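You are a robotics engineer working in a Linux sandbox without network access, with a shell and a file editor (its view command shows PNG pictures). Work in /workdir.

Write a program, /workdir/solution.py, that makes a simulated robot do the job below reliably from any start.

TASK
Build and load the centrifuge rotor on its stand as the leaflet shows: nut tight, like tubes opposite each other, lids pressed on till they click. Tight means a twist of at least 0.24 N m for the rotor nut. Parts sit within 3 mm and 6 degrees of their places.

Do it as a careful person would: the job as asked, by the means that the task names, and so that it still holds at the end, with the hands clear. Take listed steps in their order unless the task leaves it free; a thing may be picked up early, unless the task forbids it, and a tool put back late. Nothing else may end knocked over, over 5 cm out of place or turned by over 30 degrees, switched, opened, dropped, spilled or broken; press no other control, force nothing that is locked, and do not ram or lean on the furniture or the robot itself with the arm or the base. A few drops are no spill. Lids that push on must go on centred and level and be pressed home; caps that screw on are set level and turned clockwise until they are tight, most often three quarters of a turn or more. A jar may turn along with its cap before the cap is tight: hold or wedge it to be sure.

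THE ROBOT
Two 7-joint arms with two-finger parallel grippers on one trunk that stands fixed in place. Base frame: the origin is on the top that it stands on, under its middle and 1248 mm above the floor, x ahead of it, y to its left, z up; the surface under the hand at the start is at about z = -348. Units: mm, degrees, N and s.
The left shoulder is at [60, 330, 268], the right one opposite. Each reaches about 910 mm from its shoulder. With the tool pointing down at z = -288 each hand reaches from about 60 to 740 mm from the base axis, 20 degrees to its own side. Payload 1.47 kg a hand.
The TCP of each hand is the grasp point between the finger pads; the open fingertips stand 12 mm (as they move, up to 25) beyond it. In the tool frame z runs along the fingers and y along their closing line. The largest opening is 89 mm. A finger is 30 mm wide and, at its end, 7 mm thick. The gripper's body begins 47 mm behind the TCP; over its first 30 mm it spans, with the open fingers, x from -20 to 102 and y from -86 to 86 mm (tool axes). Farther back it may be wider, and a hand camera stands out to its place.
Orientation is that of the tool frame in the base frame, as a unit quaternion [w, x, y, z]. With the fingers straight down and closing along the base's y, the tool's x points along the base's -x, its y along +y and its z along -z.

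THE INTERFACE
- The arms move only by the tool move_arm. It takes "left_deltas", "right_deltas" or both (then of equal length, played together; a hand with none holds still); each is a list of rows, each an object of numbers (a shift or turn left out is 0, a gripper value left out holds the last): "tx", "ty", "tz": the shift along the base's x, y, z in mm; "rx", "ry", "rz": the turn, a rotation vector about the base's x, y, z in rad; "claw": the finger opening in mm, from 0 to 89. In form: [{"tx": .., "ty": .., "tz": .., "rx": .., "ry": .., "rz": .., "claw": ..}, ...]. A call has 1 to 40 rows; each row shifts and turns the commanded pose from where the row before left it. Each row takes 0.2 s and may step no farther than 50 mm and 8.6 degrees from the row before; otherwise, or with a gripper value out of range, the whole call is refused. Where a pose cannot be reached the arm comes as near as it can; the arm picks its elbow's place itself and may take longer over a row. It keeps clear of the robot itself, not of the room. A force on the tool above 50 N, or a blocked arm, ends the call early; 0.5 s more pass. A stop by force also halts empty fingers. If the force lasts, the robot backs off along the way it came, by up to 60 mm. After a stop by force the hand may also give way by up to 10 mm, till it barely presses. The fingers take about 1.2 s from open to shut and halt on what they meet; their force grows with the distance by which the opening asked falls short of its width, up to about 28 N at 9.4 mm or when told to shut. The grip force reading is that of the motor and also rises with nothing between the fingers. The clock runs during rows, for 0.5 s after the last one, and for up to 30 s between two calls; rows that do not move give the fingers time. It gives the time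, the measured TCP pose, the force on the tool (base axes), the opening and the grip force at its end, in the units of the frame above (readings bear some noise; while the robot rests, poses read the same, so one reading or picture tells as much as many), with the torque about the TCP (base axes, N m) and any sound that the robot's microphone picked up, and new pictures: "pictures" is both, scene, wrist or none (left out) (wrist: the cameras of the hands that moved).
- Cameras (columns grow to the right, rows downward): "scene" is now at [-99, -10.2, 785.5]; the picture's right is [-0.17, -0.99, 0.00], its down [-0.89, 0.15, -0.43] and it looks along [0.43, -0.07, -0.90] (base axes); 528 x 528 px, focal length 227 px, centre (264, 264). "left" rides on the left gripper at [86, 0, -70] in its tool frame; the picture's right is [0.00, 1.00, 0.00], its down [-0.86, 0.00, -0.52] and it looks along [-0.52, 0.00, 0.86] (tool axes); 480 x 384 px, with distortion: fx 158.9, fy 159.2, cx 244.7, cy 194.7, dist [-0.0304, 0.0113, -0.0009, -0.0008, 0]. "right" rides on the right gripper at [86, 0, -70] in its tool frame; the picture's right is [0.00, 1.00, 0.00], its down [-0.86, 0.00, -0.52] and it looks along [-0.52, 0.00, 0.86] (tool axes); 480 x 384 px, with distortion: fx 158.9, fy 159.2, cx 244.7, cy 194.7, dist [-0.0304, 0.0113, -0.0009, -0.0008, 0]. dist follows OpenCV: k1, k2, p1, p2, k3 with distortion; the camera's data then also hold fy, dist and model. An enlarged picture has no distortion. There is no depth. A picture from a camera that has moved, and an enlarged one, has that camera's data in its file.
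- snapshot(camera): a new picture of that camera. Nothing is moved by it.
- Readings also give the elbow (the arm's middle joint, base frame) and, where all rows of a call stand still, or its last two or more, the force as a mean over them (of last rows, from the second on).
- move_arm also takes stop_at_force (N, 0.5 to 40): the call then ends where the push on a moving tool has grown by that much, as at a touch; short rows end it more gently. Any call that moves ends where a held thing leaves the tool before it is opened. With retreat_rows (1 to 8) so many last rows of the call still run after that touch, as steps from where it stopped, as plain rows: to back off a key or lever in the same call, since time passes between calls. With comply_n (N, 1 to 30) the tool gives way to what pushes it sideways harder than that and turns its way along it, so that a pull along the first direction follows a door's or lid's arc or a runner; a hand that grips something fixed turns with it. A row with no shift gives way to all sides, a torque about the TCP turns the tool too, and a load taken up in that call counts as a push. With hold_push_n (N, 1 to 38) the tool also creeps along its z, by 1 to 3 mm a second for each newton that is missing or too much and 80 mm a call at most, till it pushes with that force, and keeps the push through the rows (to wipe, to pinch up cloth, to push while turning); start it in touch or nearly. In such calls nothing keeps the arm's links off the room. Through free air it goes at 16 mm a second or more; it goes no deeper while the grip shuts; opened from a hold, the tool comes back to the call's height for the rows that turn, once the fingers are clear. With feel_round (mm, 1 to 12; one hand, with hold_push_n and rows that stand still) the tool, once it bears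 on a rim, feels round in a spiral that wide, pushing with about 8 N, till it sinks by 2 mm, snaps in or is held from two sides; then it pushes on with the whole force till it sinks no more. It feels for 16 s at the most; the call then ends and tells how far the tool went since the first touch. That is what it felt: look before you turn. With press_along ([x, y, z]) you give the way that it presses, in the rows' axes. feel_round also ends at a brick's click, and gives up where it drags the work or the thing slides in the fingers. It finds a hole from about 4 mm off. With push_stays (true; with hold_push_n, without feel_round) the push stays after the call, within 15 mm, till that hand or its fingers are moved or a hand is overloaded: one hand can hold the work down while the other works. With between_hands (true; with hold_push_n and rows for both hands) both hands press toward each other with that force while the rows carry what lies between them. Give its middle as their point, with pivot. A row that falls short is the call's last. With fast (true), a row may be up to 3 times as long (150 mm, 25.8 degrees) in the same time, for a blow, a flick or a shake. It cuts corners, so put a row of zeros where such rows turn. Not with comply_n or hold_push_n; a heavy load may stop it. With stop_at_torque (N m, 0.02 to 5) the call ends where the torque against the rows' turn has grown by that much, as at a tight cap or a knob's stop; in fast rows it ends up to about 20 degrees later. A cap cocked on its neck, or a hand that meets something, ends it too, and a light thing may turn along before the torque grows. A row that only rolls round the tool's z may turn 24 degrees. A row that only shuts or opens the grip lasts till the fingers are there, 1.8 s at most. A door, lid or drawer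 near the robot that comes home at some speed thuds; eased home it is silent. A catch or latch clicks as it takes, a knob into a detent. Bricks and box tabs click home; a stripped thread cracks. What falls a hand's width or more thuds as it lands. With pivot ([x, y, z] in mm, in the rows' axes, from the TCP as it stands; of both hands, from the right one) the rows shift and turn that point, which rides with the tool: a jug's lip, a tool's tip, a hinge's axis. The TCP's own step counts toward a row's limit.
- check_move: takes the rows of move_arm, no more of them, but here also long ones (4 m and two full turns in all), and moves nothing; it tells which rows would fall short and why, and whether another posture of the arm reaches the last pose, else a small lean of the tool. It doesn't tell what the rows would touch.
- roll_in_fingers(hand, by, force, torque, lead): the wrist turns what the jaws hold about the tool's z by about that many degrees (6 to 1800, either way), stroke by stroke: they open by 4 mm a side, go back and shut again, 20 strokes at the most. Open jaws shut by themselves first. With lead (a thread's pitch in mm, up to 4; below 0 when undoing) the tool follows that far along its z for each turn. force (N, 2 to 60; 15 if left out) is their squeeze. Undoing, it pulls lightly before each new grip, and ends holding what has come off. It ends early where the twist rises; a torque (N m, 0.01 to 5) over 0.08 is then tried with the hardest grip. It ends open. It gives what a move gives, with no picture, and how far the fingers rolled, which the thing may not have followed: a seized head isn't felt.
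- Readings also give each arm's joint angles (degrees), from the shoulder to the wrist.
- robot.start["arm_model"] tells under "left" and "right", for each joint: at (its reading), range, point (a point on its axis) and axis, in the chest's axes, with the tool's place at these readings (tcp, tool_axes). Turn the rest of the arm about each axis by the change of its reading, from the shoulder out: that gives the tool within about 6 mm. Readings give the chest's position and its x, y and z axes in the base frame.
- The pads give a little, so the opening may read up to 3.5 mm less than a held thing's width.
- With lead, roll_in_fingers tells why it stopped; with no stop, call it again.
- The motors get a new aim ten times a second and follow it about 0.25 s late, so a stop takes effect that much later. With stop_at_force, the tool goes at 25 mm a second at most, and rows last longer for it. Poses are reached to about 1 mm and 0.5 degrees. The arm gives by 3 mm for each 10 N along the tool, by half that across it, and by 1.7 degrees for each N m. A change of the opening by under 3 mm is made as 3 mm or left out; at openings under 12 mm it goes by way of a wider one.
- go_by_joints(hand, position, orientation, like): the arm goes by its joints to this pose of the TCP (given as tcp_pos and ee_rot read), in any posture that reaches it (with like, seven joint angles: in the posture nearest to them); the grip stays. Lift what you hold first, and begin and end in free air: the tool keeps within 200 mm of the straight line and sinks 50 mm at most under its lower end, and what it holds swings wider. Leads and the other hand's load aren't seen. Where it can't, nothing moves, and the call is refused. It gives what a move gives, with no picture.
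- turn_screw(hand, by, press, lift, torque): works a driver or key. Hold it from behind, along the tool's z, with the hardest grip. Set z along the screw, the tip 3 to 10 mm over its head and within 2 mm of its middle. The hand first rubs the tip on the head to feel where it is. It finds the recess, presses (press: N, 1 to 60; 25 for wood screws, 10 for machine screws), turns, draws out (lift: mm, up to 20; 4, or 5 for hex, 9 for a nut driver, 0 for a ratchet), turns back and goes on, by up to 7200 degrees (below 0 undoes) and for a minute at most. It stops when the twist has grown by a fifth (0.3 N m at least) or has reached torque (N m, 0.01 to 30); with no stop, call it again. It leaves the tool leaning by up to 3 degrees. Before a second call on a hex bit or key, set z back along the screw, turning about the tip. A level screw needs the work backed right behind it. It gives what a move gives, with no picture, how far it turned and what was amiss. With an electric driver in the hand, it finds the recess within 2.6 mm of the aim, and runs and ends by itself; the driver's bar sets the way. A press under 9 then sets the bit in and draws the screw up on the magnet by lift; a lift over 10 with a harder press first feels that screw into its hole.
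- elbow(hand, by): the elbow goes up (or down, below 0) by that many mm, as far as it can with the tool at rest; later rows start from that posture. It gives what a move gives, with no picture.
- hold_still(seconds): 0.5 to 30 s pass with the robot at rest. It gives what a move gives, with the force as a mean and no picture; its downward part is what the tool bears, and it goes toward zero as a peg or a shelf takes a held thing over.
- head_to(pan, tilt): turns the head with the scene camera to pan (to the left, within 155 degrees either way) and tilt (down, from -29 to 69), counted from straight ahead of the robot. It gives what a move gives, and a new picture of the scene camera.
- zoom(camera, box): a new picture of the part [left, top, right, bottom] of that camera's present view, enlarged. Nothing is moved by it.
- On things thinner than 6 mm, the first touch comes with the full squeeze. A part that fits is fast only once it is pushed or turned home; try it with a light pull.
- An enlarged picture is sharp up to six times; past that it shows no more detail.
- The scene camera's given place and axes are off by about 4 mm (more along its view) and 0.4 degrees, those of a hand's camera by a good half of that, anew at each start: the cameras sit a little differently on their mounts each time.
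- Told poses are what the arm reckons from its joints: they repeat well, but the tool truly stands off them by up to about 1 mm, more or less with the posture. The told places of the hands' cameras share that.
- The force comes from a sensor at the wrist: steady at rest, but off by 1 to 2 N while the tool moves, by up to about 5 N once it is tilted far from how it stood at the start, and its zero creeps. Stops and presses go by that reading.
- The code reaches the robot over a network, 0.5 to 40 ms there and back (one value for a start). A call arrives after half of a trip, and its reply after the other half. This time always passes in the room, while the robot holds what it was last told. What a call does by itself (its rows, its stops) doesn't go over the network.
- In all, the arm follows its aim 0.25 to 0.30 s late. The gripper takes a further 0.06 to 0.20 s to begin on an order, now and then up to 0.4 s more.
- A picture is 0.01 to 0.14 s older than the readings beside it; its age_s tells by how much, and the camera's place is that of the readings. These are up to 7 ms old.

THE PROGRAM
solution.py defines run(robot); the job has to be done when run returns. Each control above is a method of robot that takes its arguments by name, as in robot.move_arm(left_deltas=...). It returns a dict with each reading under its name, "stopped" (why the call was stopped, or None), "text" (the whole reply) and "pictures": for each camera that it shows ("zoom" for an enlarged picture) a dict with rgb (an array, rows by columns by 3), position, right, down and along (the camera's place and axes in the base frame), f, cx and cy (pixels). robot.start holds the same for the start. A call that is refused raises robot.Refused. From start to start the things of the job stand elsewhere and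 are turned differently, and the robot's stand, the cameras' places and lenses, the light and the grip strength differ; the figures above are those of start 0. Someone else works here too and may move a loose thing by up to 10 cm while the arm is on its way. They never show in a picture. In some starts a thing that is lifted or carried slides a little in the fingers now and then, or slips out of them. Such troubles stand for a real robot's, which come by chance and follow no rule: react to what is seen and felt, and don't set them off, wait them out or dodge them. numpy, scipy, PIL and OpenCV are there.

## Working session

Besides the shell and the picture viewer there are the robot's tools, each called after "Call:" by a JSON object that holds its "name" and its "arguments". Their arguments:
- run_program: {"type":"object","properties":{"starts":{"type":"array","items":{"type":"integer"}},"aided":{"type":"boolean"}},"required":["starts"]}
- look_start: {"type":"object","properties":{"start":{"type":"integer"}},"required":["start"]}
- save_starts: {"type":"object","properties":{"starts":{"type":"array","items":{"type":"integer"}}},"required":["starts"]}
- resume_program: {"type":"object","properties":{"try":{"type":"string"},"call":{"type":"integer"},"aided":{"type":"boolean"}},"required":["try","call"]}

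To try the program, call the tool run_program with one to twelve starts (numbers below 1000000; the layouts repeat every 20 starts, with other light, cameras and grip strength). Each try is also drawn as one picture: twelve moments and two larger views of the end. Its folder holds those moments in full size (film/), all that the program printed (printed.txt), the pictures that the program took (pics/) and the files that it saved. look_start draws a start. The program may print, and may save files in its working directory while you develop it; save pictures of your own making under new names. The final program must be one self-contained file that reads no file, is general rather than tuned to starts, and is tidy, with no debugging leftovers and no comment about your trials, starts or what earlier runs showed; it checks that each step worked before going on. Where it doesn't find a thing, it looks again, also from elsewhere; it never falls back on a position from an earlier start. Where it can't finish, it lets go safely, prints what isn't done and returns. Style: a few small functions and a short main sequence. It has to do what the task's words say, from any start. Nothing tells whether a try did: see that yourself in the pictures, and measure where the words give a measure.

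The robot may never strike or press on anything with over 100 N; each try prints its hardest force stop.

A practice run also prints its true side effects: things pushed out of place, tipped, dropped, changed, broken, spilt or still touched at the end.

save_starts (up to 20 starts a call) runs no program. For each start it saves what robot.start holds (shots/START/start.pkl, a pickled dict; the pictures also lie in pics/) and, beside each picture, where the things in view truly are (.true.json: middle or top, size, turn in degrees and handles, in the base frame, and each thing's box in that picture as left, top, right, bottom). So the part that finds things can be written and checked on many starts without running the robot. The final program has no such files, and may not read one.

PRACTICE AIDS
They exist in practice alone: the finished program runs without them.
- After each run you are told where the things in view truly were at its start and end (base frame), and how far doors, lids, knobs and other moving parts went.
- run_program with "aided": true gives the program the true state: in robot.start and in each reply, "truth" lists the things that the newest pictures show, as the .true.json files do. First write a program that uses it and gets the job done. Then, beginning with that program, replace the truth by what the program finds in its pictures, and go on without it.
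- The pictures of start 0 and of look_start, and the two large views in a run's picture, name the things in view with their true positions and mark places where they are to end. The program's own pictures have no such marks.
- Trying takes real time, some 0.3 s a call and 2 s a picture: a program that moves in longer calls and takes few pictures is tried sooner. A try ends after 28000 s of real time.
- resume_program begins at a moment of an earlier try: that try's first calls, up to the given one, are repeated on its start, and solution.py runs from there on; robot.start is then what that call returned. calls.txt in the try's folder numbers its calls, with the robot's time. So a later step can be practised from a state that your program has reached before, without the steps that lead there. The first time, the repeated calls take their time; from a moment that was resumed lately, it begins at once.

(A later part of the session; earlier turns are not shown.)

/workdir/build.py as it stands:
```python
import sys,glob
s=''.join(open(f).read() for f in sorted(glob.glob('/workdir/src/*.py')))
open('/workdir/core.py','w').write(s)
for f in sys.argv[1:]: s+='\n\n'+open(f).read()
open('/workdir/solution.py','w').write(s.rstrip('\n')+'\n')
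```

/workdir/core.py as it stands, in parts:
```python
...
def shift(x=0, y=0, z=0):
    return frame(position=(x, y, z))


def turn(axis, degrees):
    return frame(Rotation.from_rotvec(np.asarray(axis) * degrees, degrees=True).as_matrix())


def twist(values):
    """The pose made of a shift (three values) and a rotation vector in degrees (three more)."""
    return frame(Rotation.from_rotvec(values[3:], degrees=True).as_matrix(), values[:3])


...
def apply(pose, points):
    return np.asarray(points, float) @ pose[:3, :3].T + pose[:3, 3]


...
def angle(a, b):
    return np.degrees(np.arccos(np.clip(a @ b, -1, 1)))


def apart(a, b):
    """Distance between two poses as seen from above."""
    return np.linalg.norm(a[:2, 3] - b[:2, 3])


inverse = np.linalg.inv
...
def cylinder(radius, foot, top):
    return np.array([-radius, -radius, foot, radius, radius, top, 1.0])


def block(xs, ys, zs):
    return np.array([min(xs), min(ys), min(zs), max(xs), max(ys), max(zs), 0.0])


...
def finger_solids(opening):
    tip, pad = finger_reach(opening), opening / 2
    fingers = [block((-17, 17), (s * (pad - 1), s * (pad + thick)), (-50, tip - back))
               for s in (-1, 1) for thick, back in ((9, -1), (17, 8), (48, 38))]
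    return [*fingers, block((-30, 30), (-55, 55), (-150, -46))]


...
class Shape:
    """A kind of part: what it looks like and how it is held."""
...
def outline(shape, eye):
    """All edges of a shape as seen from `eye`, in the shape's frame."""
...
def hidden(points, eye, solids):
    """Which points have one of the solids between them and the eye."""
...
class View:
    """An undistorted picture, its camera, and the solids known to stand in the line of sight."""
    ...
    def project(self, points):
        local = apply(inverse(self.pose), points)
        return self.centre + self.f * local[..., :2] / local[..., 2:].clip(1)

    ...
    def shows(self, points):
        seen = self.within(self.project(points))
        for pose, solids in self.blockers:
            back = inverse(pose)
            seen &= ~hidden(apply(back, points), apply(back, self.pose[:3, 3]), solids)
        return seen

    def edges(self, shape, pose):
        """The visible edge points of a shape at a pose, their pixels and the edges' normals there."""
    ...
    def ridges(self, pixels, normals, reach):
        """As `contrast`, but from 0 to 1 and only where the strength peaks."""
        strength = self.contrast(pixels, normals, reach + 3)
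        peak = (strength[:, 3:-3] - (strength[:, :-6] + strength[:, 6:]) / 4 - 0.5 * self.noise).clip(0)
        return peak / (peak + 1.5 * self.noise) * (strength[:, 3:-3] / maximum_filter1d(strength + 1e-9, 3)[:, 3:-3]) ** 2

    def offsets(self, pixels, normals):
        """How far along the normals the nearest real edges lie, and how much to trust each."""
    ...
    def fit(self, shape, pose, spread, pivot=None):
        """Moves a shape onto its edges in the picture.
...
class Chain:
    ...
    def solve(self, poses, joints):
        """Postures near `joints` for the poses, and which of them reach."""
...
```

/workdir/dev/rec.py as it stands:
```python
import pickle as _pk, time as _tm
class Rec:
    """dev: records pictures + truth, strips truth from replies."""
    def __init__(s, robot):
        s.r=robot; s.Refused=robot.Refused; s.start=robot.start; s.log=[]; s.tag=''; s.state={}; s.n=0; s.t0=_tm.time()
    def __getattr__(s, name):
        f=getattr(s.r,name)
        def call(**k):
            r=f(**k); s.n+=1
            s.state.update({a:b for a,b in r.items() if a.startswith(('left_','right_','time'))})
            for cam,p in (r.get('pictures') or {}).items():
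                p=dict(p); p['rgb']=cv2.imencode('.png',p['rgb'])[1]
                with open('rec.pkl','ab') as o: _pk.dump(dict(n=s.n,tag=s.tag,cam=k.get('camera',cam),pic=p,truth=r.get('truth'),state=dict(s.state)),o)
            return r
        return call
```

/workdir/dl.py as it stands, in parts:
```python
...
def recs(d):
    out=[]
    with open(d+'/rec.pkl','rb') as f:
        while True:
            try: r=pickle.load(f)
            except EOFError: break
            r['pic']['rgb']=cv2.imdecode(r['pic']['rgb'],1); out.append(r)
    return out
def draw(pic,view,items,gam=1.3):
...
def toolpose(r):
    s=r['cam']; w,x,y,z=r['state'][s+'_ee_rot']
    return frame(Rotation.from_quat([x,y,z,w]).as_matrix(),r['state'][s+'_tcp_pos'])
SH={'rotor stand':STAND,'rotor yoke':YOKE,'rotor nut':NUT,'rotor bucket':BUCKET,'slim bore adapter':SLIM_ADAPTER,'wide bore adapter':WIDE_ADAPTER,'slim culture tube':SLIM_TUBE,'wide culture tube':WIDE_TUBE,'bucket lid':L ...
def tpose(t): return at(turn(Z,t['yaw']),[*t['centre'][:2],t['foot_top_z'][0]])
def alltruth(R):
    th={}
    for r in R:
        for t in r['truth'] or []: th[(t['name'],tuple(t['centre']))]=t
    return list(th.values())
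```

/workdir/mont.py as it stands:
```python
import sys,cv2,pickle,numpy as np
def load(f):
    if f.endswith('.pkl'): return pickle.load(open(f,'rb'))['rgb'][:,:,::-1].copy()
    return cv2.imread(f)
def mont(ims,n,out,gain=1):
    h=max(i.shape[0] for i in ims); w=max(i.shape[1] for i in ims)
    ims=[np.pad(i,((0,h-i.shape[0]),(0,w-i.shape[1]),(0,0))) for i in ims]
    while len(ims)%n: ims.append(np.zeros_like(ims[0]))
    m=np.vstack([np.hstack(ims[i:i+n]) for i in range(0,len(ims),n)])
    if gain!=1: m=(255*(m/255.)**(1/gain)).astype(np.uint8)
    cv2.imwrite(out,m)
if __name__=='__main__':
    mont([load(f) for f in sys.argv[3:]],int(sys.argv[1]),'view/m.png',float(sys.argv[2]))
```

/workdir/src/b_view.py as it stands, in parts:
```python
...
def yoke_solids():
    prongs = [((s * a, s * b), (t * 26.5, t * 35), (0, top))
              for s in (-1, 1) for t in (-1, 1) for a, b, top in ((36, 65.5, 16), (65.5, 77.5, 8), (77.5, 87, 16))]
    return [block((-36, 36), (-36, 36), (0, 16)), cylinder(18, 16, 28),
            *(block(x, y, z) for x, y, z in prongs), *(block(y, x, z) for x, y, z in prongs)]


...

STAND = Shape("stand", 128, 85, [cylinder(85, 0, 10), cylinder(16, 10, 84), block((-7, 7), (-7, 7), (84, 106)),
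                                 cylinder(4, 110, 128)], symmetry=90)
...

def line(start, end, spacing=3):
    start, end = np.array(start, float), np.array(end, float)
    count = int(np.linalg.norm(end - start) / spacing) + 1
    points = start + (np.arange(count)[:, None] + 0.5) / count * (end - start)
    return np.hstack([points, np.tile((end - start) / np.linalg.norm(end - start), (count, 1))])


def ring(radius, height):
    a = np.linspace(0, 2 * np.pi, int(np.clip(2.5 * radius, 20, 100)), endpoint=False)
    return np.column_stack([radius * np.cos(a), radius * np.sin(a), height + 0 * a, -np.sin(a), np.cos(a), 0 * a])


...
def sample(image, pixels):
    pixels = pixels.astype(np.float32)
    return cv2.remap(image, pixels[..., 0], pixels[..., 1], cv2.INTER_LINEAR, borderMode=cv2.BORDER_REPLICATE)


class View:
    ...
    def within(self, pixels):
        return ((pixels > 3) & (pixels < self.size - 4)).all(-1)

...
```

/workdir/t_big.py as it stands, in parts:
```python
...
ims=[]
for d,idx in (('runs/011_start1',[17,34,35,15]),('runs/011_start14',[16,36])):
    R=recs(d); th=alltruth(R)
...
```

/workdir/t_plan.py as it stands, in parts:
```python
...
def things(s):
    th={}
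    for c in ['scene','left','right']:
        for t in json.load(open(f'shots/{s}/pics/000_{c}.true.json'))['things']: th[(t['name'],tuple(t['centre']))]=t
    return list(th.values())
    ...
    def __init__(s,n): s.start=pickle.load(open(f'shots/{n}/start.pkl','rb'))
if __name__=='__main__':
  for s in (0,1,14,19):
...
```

View /workdir/view/m.png

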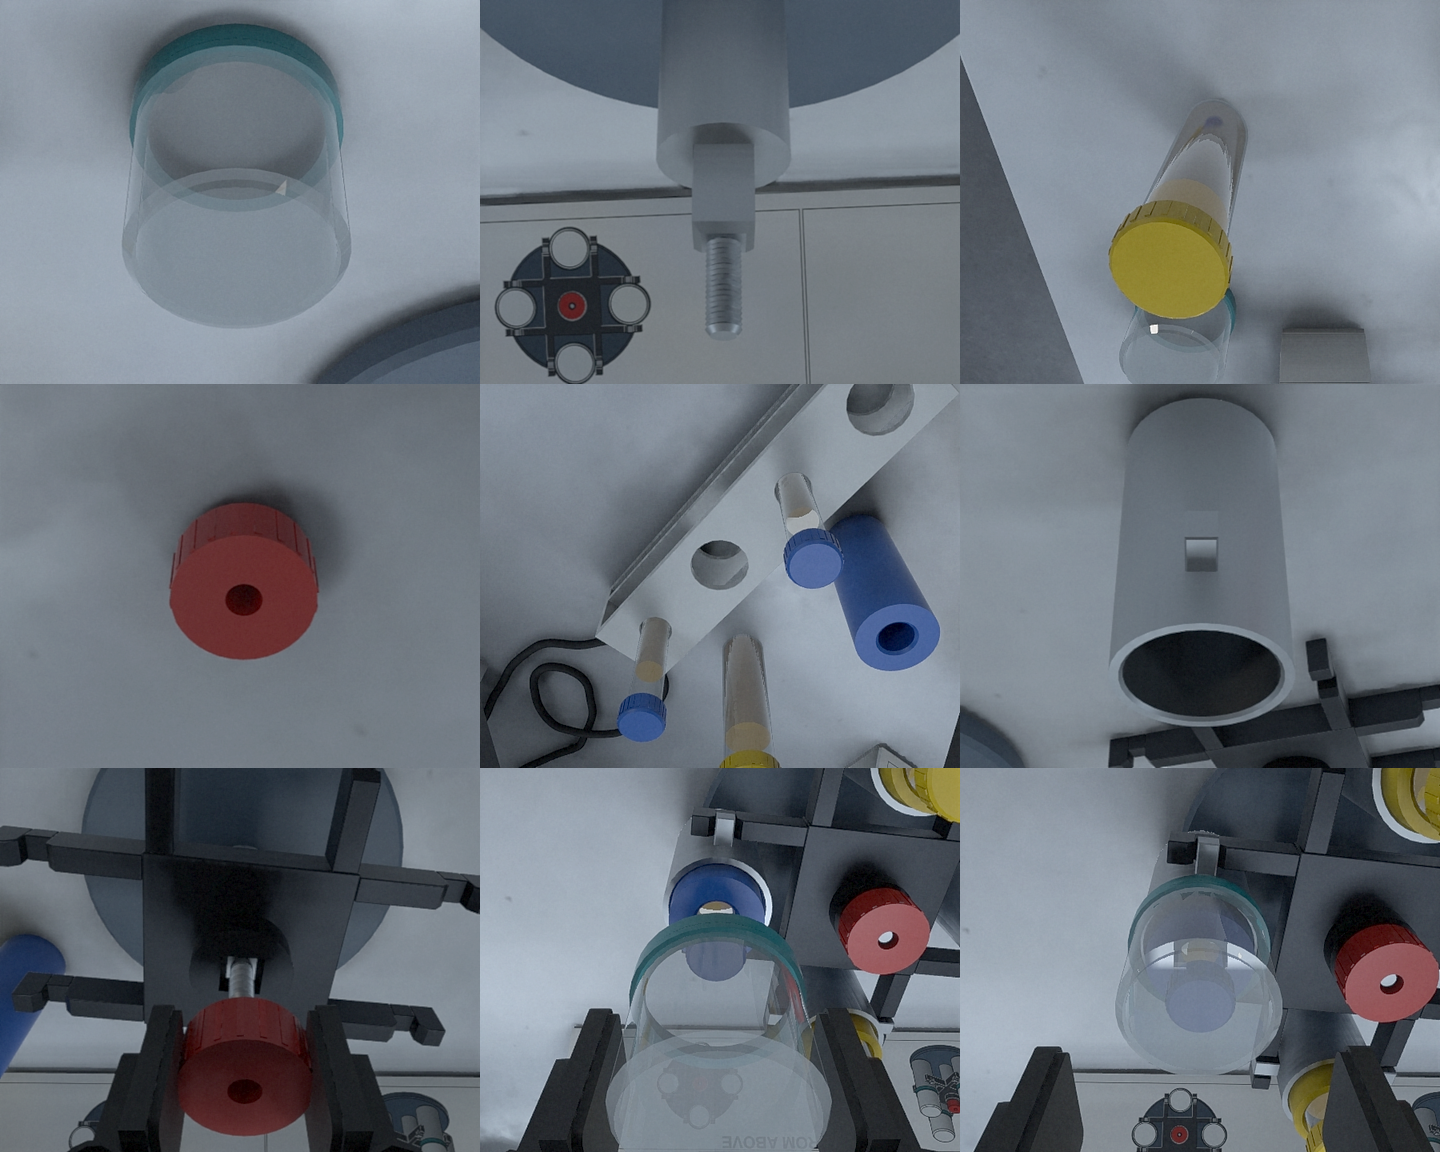

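```bash
cd /workdir && cat > t_dims.py <<'EOF'
from dl import *
from t_plan import things
import sys
def dims(data,make,p0,sig,iters=14):
    n=len(data); x=np.zeros(4*n+len(p0)); S=np.r_[np.concatenate([d[2] for d in data]),sig]
    data=[(v,v.fit(make(p0),P,[s[0]*2,s[1]*2,s[2],.01,.01,s[3]]),s,pic) for v,P,s,pic in data]
    for it in range(iters):
        H=np.diag(1/S**2)*0.3; g=-H@x
        for k,(v,P,_,_) in enumerate(data):
            c=x[4*k:4*k+4]; pl=lambda c: shift(*c[:3])@P@turn(Z,c[3]); pose=pl(c)
            sh=make(p0+x[4*n:]); eye=apply(inverse(pose),v.pose[:3,3]); e=outline(sh,eye)
            keep=~hidden(e[:,:3],eye,sh.solids)&v.shows(apply(pose,e[:,:3])); e=e[keep]
            px=v.project(apply(pose,e[:,:3])); al=v.project(apply(pose,e[:,:3]+.1*e[:,3:]))-px
            nm=al[:,::-1]*[1,-1]/np.linalg.norm(al,axis=1,keepdims=True)
            if it<4:
                rid=v.ridges(px,nm,8); w=rid/(1+(np.arange(-8,9)/4)**2); o=w.argmax(1)-8.; t=rid.max(1); sc=[4,3,3,2][it]
            else: o,t=v.offsets(px,nm); sc=1
            J=np.zeros((len(px),len(x)))
            for j in range(len(p0)):
                q=p0+x[4*n:]; q[j]+=1e-4; e2=outline(make(q),eye)
                if len(e2)==len(keep): J[:,4*n+j]=((v.project(apply(pose,e2[keep,:3]))-px)*nm).sum(1)/1e-4
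            for j in range(4):
                c2=c.copy(); c2[j]+=1e-3; J[:,4*k+j]=((v.project(apply(pl(c2),e[:,:3]))-px)*nm).sum(1)/1e-3
            w=t/(1+(o/sc)**2)*0.05; H+=J.T@(J*w[:,None]); g+=J.T@(w*o)
        x+=np.linalg.solve(H,g)
    p=p0+x[4*n:]; ims=[]
    for k,(v,P,_,pic) in enumerate(data):
        c=x[4*k:4*k+4]; F=shift(*c[:3])@P@turn(Z,c[3]); sh=make(p); im=draw(pic,v,[(sh,F)])
        px=v.edges(sh,F)[1]; m=((px.min(0)+px.max(0))/2).astype(int); h=int((px.max(0)-px.min(0)).max()/2+10)
        ims.append(cv2.resize(np.pad(im,((300,300),(300,300),(0,0)))[m[1]+300-h:m[1]+300+h,m[0]+300-h:m[0]+300+h],(300,300),interpolation=cv2.INTER_CUBIC))
    return p,ims
def gather(name,files):
    out=[]
    for d in ['runs/011_start1','runs/011_start14']:
        R=recs(d); th=alltruth(R)
        for r in R:
            if r['tag']=='close':
                T=toolpose(r); t=min(th,key=lambda t:apart(tpose(t),T))
                if t['name']==name:
                    v=View(r['pic'],twist(np.load(f"{d}/{r['cam']}_cal.npy")[:6])); v.blockers=[(T,finger_solids(89))]; out.append((v,tpose(t),[2,2,.3,2],r['pic']))
    th=[t for t in things(0) if t['name']==name]
    for f in files:
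        pic=pickle.load(open('runs/'+f+'.pkl','rb')); v=View(pic)
        t=min(th,key=lambda t:np.linalg.norm(v.project(np.array(t['centre']))-[240,192])); out.append((v,tpose(t),[4,4,4,2],pic))
    return out
if __name__=='__main__':
  print({t['name']:t['size'] for t in things(0)})
  S=lambda solids,clear=(),rings=(): Shape('x',1,1,solids,clear,rings)
  jobs=[('rotor nut',['005_start0/nut50','005_start0/nut-40','006_start0/n_top'],lambda p:S([cylinder(p[0],p[1],20)],rings=[(p[2],20)]),[17,4,4.2],[.3,2,1]),
  ('slim culture tube',['005_start0/rack40','010_start0/t0_pre'],lambda p:S([cylinder(p[0],p[1],p[2])],[],[(p[3],119)]),[10.8,108,118,10],[.3,2,1,1]),
  ('wide culture tube',['006_start0/wt_side','005_start0/wt50','005_start0/wt-40'],lambda p:S([cylinder(p[0],p[1],p[2])],[cylinder(p[4],p[5],100)],[(p[3],115)]),[17,104,114,16,14,0],[.3,2,1,1,1,2]),
  ('bucket lid',['006_start0/l_side','005_start0/lid40','005_start0/lid-50','006_start0/l_top'],lambda p:S([],[cylinder(p[0],0,p[1]),cylinder(p[2],p[1],p[3])],[(p[4],53),(p[5],p[1])]),[27,6,25.5,50,22.5,22.5],[.3,2,1,2,2,1]),
  ('rotor bucket',['006_start0/b_side','005_start0/bucket50'],lambda p:S([cylinder(24,0,88),block((-4,4),(24,p[2]),(p[3],p[4])),block((-4,4),(-24,-p[2]),(p[3],p[4]))],[],[(p[0],88),(p[1],p[5])]),[21.5,20.5,36,64,72,87],[1,1,1,1,1,1]),
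  ]
  ims=[]
  for name,files,make,p0,sig in jobs:
    p,i=dims(gather(name,files),make,np.array(p0,float),sig); print(name,p); i=i[-5:]; ims+=i+[0*i[0]]*(5-len(i))
  mont(ims,5,'view/m.png')
EOF
python3 t_dims.py
```

```text
{'rotor stand': [170.0, 170.0, 128.0], 'rotor yoke': [174.0, 174.0, 28.0], 'rotor bucket': [48.0, 72.0, 88.0], 'wide bore adapter': [40.0, 40.0, 96.0], 'wide culture tube': [34.0, 34.0, 115.0], 'slim bore adapter': [40.0, 40.0, 96.0], 'slim culture tube': [22.0, 22.0, 119.0], 'rotor nut': [34.0, 34.0, 20.0], 'bucket lid': [54.0, 54.0, 53.0]}
rotor nut [17.   4.   4.2]
slim culture tube [ 10.9 108.5 117.7   9.9]Traceback (most recent call last):
  File "/workdir/t_dims.py", line 57, in <module>
    p,i=dims(gather(name,files),make,np.array(p0,float),sig); print(name,p); i=i[-5:]; ims+=i+[0*i[0]]*(5-len(i))
             ~~~~~~^^^^^^^^^^^^
  File "/workdir/t_dims.py", line 43, in gather
    pic=pickle.load(open('runs/'+f+'.pkl','rb')); v=View(pic)
                    ~~~~^^^^^^^^^^^^^^^^^^^^^^^
FileNotFoundError: [Errno 2] No such file or directory: 'runs/005_start0/wt50.pkl'
```

View /workdir/view/m.png

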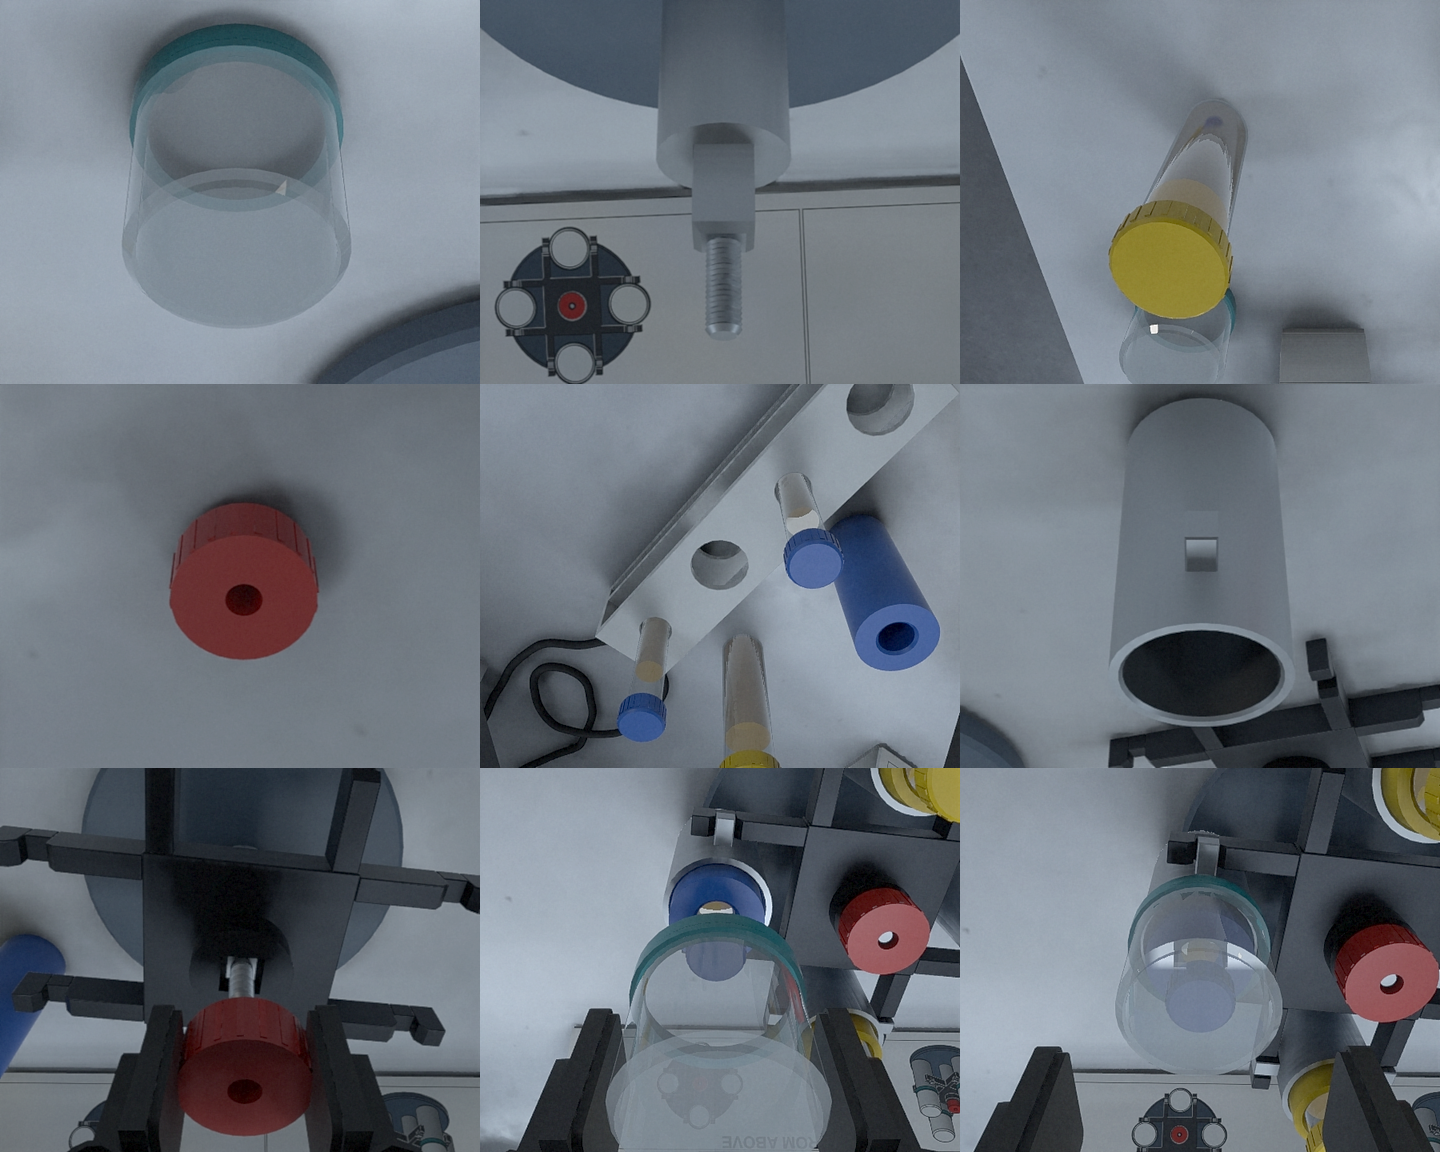

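```bash
cd /workdir && sed -i "s#005_start0/wt50','005_start0/wt-40#005_start0/wt40','005_start0/wt-50#" t_dims.py && python3 t_dims.py
```

```text
{'rotor stand': [170.0, 170.0, 128.0], 'rotor yoke': [174.0, 174.0, 28.0], 'rotor bucket': [48.0, 72.0, 88.0], 'wide bore adapter': [40.0, 40.0, 96.0], 'wide culture tube': [34.0, 34.0, 115.0], 'slim bore adapter': [40.0, 40.0, 96.0], 'slim culture tube': [22.0, 22.0, 119.0], 'rotor nut': [34.0, 34.0, 20.0], 'bucket lid': [54.0, 54.0, 53.0]}
rotor nut [17.   4.   4.2]
slim culture tube [ 10.9 108.5 117.7   9.9]
wide culture tube [ 17.  104.3 113.7  16.   14.    0.8]
bucket lid [27.   8.8 25.5 49.9 23.  22.4]
rotor bucket [21.1 20.5 35.9 63.  72.  87. ]
```

View /workdir/view/m.png

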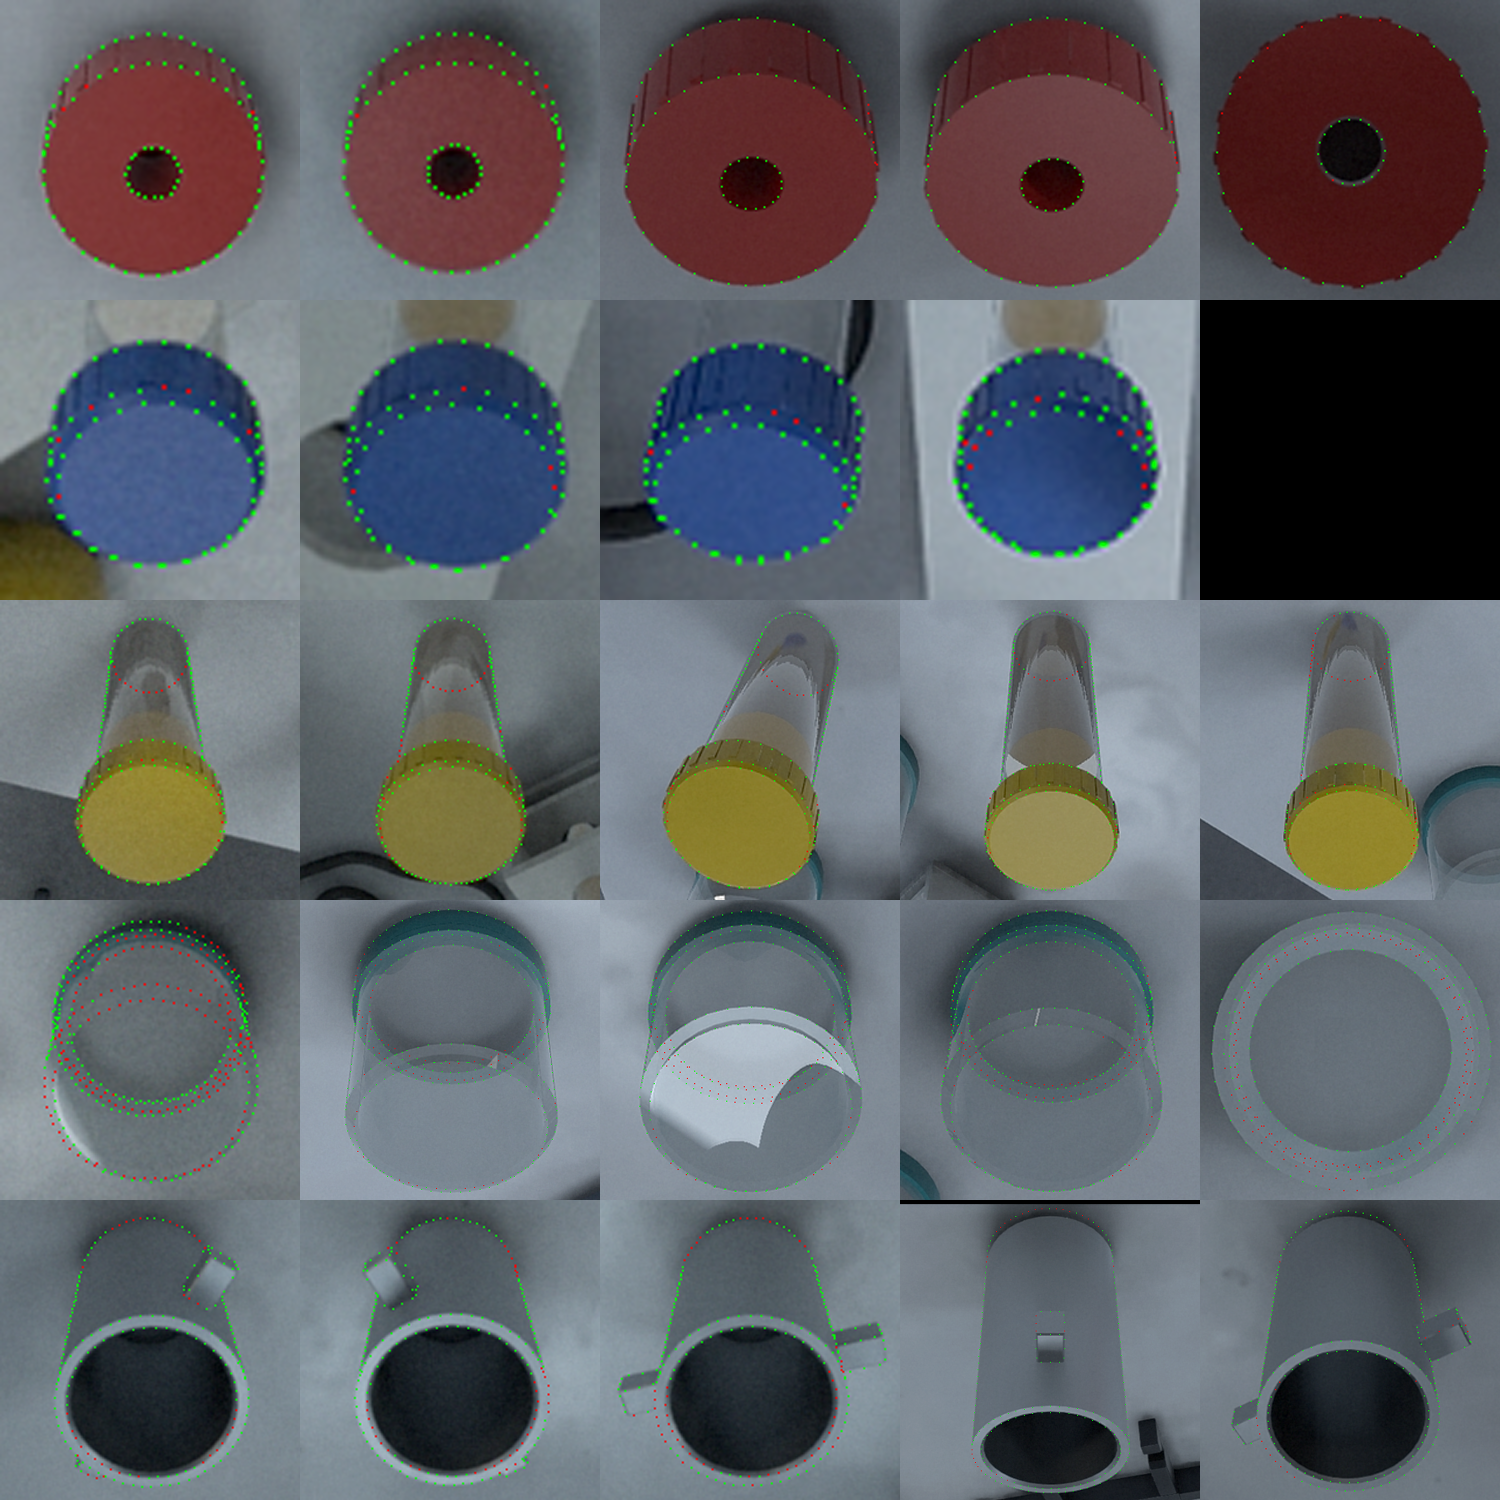

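```bash
cd /workdir && python3 - <<'EOF'
s=open('src/b_view.py').read()
a=s.index('STAND = Shape('); b=s.index('def line(')
s=s[:a]+'''STAND = Shape("stand", 128, 85, [cylinder(85, 0, 12.7), cylinder(16, 13, 84), block((-7, 7), (-7, 7), (84, 104)),
                                 cylinder(4, 110, 126.7)], rings=[(3, 128)], symmetry=90)
YOKE = Shape("yoke", 28, 94, yoke_solids(), paint=[("dark", 0, 34, 16)], symmetry=90, width=72, hold=3)
NUT = Shape("nut", 20, 17, [cylinder(17, 4, 20)], rings=[(4.2, 20)], paint=[("red", 6, 15, 20)], width=34, hold=4)
BUCKET = Shape("bucket", 88, 24, [cylinder(24, 3, 88), block((-4, 4), (24, 36), (64, 72)),
                                  block((-4, 4), (-24, -36), (64, 72))],
               rings=[(20.7, 87.5)], paint=[("dark", 0, 19, 88)], symmetry=180, width=48, hold=74.5)
SLIM_ADAPTER = Shape("slim adapter", 96, 20, [cylinder(20, 0, 96)], rings=[(10.2, 96), (8.7, 94.5)],
                     paint=[("blue", 11, 18, 96)], width=40, hold=86.5)
WIDE_ADAPTER = Shape("wide adapter", 96, 20, [cylinder(20, 0, 96)], rings=[(16.2, 96), (14.7, 94.5)],
                     paint=[("yellow", 0, 18, 96)], width=40, hold=86.5)
SLIM_TUBE = Shape("slim tube", 119, 11, [cylinder(11, 108.5, 117.7)], clear=[cylinder(8, 55, 108)], rings=[(10, 119)],
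                  paint=[("blue", 0, 9, 119)], width=22, hold=103)
WIDE_TUBE = Shape("wide tube", 115, 17, [cylinder(17, 104.3, 113.7)], clear=[cylinder(14, 0.8, 104)], rings=[(16, 115)],
                  paint=[("yellow", 0, 15, 115)], width=34, hold=99)
LID = Shape("lid", 53, 27, [], clear=[cylinder(27, 0, 8.8), cylinder(25.5, 8.8, 50)], rings=[(22.4, 8.8), (23, 53)],
            paint=[("teal", 24, 27, 3)], width=51, hold=28)


'''+s[b:]
open('src/b_view.py','w').write(s)
EOF
python3 build.py dev/rec.py dev/collect.py; cat > t_col.py <<'EOF'
from dl import *
ims=[]
for d in ['runs/011_start1','runs/011_start14']:
    R=recs(d); th=alltruth(R)
    for r in R:
        if r['tag']!='survey': continue
        v=View(r['pic'],twist(np.load(f"{d}/{r['cam']}_cal.npy")[:6]))
        lum=v.tone.mean(2); white=np.median(v.tone[lum>np.median(lum)],0)
        rel=cv2.GaussianBlur(v.tone,(0,0),1)-white
        print(d,r['cam'],np.exp(white)-12)
        for t in th:
            sh=SH[t['name']]
            for col,r0,r1,h in sh.paint:
                P=tpose(t); pts=ring((r0+r1)/2,h)[:,:3]
                if sh is LID:
                    e=v.pose[:2,3]-P[:2,3]; pts=ring(27,4)[:,:3]; P=shift(*P[:3,3]); pts=pts[pts[:,:2]@e>.5*27*np.linalg.norm(e)]
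                pts=apply(P,pts); px=v.project(pts)
                if v.within(px).all():
                    c=np.median(sample(rel,px[None])[0],0); w=v.pose[:3,3]-P[:3,3]
                    print('   %-13s lum %.2f  r-g %.2f b-g %.2f  ang %.0f'%(sh.name,c.mean(),c[0]-c[1],c[2]-c[1],angle(w/np.linalg.norm(w),Z)))
        ims.append(r['pic']['rgb'][:,:,::-1])
mont(ims,4,'view/m.png',1.3)
EOF
python3 t_col.py | sort -s -k1,2 | awk 'NR%1==0' | head -150
```

```text
   bucket        lum -1.19  r-g -0.07 b-g 0.05  ang 16
   bucket        lum -1.59  r-g 0.04 b-g -0.05  ang 41
   bucket        lum -1.77  r-g -0.04 b-g 0.02  ang 39
   bucket        lum -1.30  r-g -0.04 b-g 0.04  ang 26
   bucket        lum -1.12  r-g -0.04 b-g 0.04  ang 12
   bucket        lum -1.31  r-g -0.04 b-g 0.05  ang 24
   bucket        lum -1.10  r-g -0.05 b-g 0.03  ang 15
   bucket        lum -0.99  r-g -0.05 b-g 0.03  ang 17
   bucket        lum -1.08  r-g -0.03 b-g 0.04  ang 28
   bucket        lum -1.29  r-g -0.04 b-g 0.03  ang 38
   bucket        lum -1.41  r-g -0.06 b-g 0.03  ang 32
   bucket        lum -0.91  r-g -0.05 b-g 0.04  ang 13
   bucket        lum -1.23  r-g -0.06 b-g 0.06  ang 17
   bucket        lum -1.05  r-g -0.05 b-g 0.05  ang 25
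   bucket        lum -1.28  r-g -0.04 b-g 0.06  ang 24
   bucket        lum -0.86  r-g -0.05 b-g 0.05  ang 22
   bucket        lum -0.87  r-g -0.03 b-g 0.04  ang 5
   bucket        lum -1.33  r-g 0.01 b-g -0.02  ang 36
   lid           lum -1.00  r-g -0.55 b-g 0.03  ang 41
   lid           lum -0.95  r-g -0.27 b-g 0.01  ang 49
   lid           lum -0.34  r-g -0.11 b-g 0.01  ang 12
   lid           lum -0.51  r-g -0.14 b-g 0.02  ang 27
   lid           lum -0.85  r-g -0.38 b-g 0.03  ang 39
   lid           lum -0.60  r-g 0.17 b-g -0.46  ang 36
   lid           lum -0.80  r-g -0.42 b-g 0.04  ang 32
   lid           lum -0.62  r-g -0.25 b-g 0.03  ang 20
   lid           lum -0.53  r-g -0.12 b-g 0.00  ang 19
   lid           lum -0.33  r-g -0.10 b-g 0.02  ang 23
   lid           lum -0.87  r-g -0.26 b-g 0.01  ang 34
   nut           lum -0.55  r-g 0.78 b-g -0.05  ang 32
   nut           lum -0.36  r-g 0.61 b-g -0.04  ang 12
   nut           lum -0.44  r-g 0.65 b-g -0.03  ang 14
   nut           lum -0.82  r-g 1.05 b-g -0.08  ang 38
   nut           lum -0.96  r-g 1.23 b-g -0.12  ang 24
   slim adapter  lum -0.49  r-g -0.40 b-g 0.55  ang 22
   slim adapter  lum -0.73  r-g -0.65 b-g 0.63  ang 30
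   slim adapter  lum -0.52  r-g -0.39 b-g 0.56  ang 16
   slim adapter  lum -0.66  r-g -0.47 b-g 0.56  ang 29
   slim adapter  lum -1.60  r-g -0.01 b-g 0.04  ang 33
   slim adapter  lum -0.58  r-g -0.46 b-g 0.57  ang 24
   slim adapter  lum -1.44  r-g 0.00 b-g -0.02  ang 34
   slim adapter  lum -0.81  r-g -0.54 b-g 0.59  ang 16
   slim adapter  lum -0.65  r-g -0.48 b-g 0.54  ang 33
   slim tube     lum -0.30  r-g -0.25 b-g 0.47  ang 29
   slim tube     lum -0.46  r-g -0.34 b-g 0.52  ang 16
   slim tube     lum -0.29  r-g -0.22 b-g 0.43  ang 22
   slim tube     lum -0.62  r-g -0.37 b-g 0.53  ang 6
   slim tube     lum -0.68  r-g -0.40 b-g 0.54  ang 21
   wide adapter  lum -1.23  r-g 0.03 b-g -0.08  ang 32
   wide adapter  lum -1.32  r-g 0.27 b-g -1.27  ang 40
   wide adapter  lum -1.34  r-g 0.27 b-g -1.34  ang 25
   wide adapter  lum -1.44  r-g 0.29 b-g -1.20  ang 28
   wide adapter  lum -1.35  r-g 0.25 b-g -1.22  ang 18
   wide adapter  lum -1.38  r-g 0.26 b-g -1.18  ang 9
   wide adapter  lum -1.55  r-g 0.32 b-g -0.98  ang 29
   wide adapter  lum -1.50  r-g 0.33 b-g -1.09  ang 30
   wide adapter  lum -1.29  r-g 0.27 b-g -1.24  ang 29
   wide adapter  lum -1.45  r-g 0.34 b-g -0.97  ang 24
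   wide adapter  lum -1.66  r-g 0.33 b-g -1.07  ang 26
   wide tube     lum -0.11  r-g 0.17 b-g -0.76  ang 17
   wide tube     lum -0.20  r-g 0.19 b-g -0.95  ang 26
   wide tube     lum -0.58  r-g 0.19 b-g -1.50  ang 9
   wide tube     lum -0.32  r-g 0.19 b-g -1.06  ang 5
   wide tube     lum -0.63  r-g 0.20 b-g -1.48  ang 7
   wide tube     lum -0.55  r-g 0.19 b-g -1.29  ang 23
   yoke          lum -1.08  r-g -0.02 b-g 0.05  ang 32
   yoke          lum -1.60  r-g -0.01 b-g -0.01  ang 37
   yoke          lum -1.55  r-g 0.00 b-g 0.05  ang 26
   yoke          lum -1.24  r-g -0.02 b-g 0.03  ang 32
   yoke          lum -1.70  r-g 0.03 b-g 0.00  ang 41
   yoke          lum -1.46  r-g -0.03 b-g 0.04  ang 24
   yoke          lum -1.33  r-g -0.02 b-g 0.05  ang 15
runs/011_start1 left [ 93.02 100.8  106.3 ]
runs/011_start1 left [107.71 117.28 124.6 ]
runs/011_start1 left [103.24 112.49 119.71]
runs/011_start1 left [ 95.47 103.71 109.98]
runs/011_start1 right [ 94.8  103.56 108.89]
runs/011_start1 right [ 99.19 107.28 110.31]
runs/011_start1 right [105.63 114.09 119.14]
runs/011_start1 right [ 97.1  105.27 109.18]
runs/011_start14 left [ 98.74 109.52 114.48]
runs/011_start14 left [ 97.09 107.9  112.79]
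runs/011_start14 left [100.91 112.12 117.35]
runs/011_start14 left [ 90.04  98.96 102.3 ]
runs/011_start14 right [113.76 129.18 139.7 ]
runs/011_start14 right [104.68 119.24 128.89]
runs/011_start14 right [107.39 122.26 132.46]
runs/011_start14 right [ 99.26 112.96 122.23]
```

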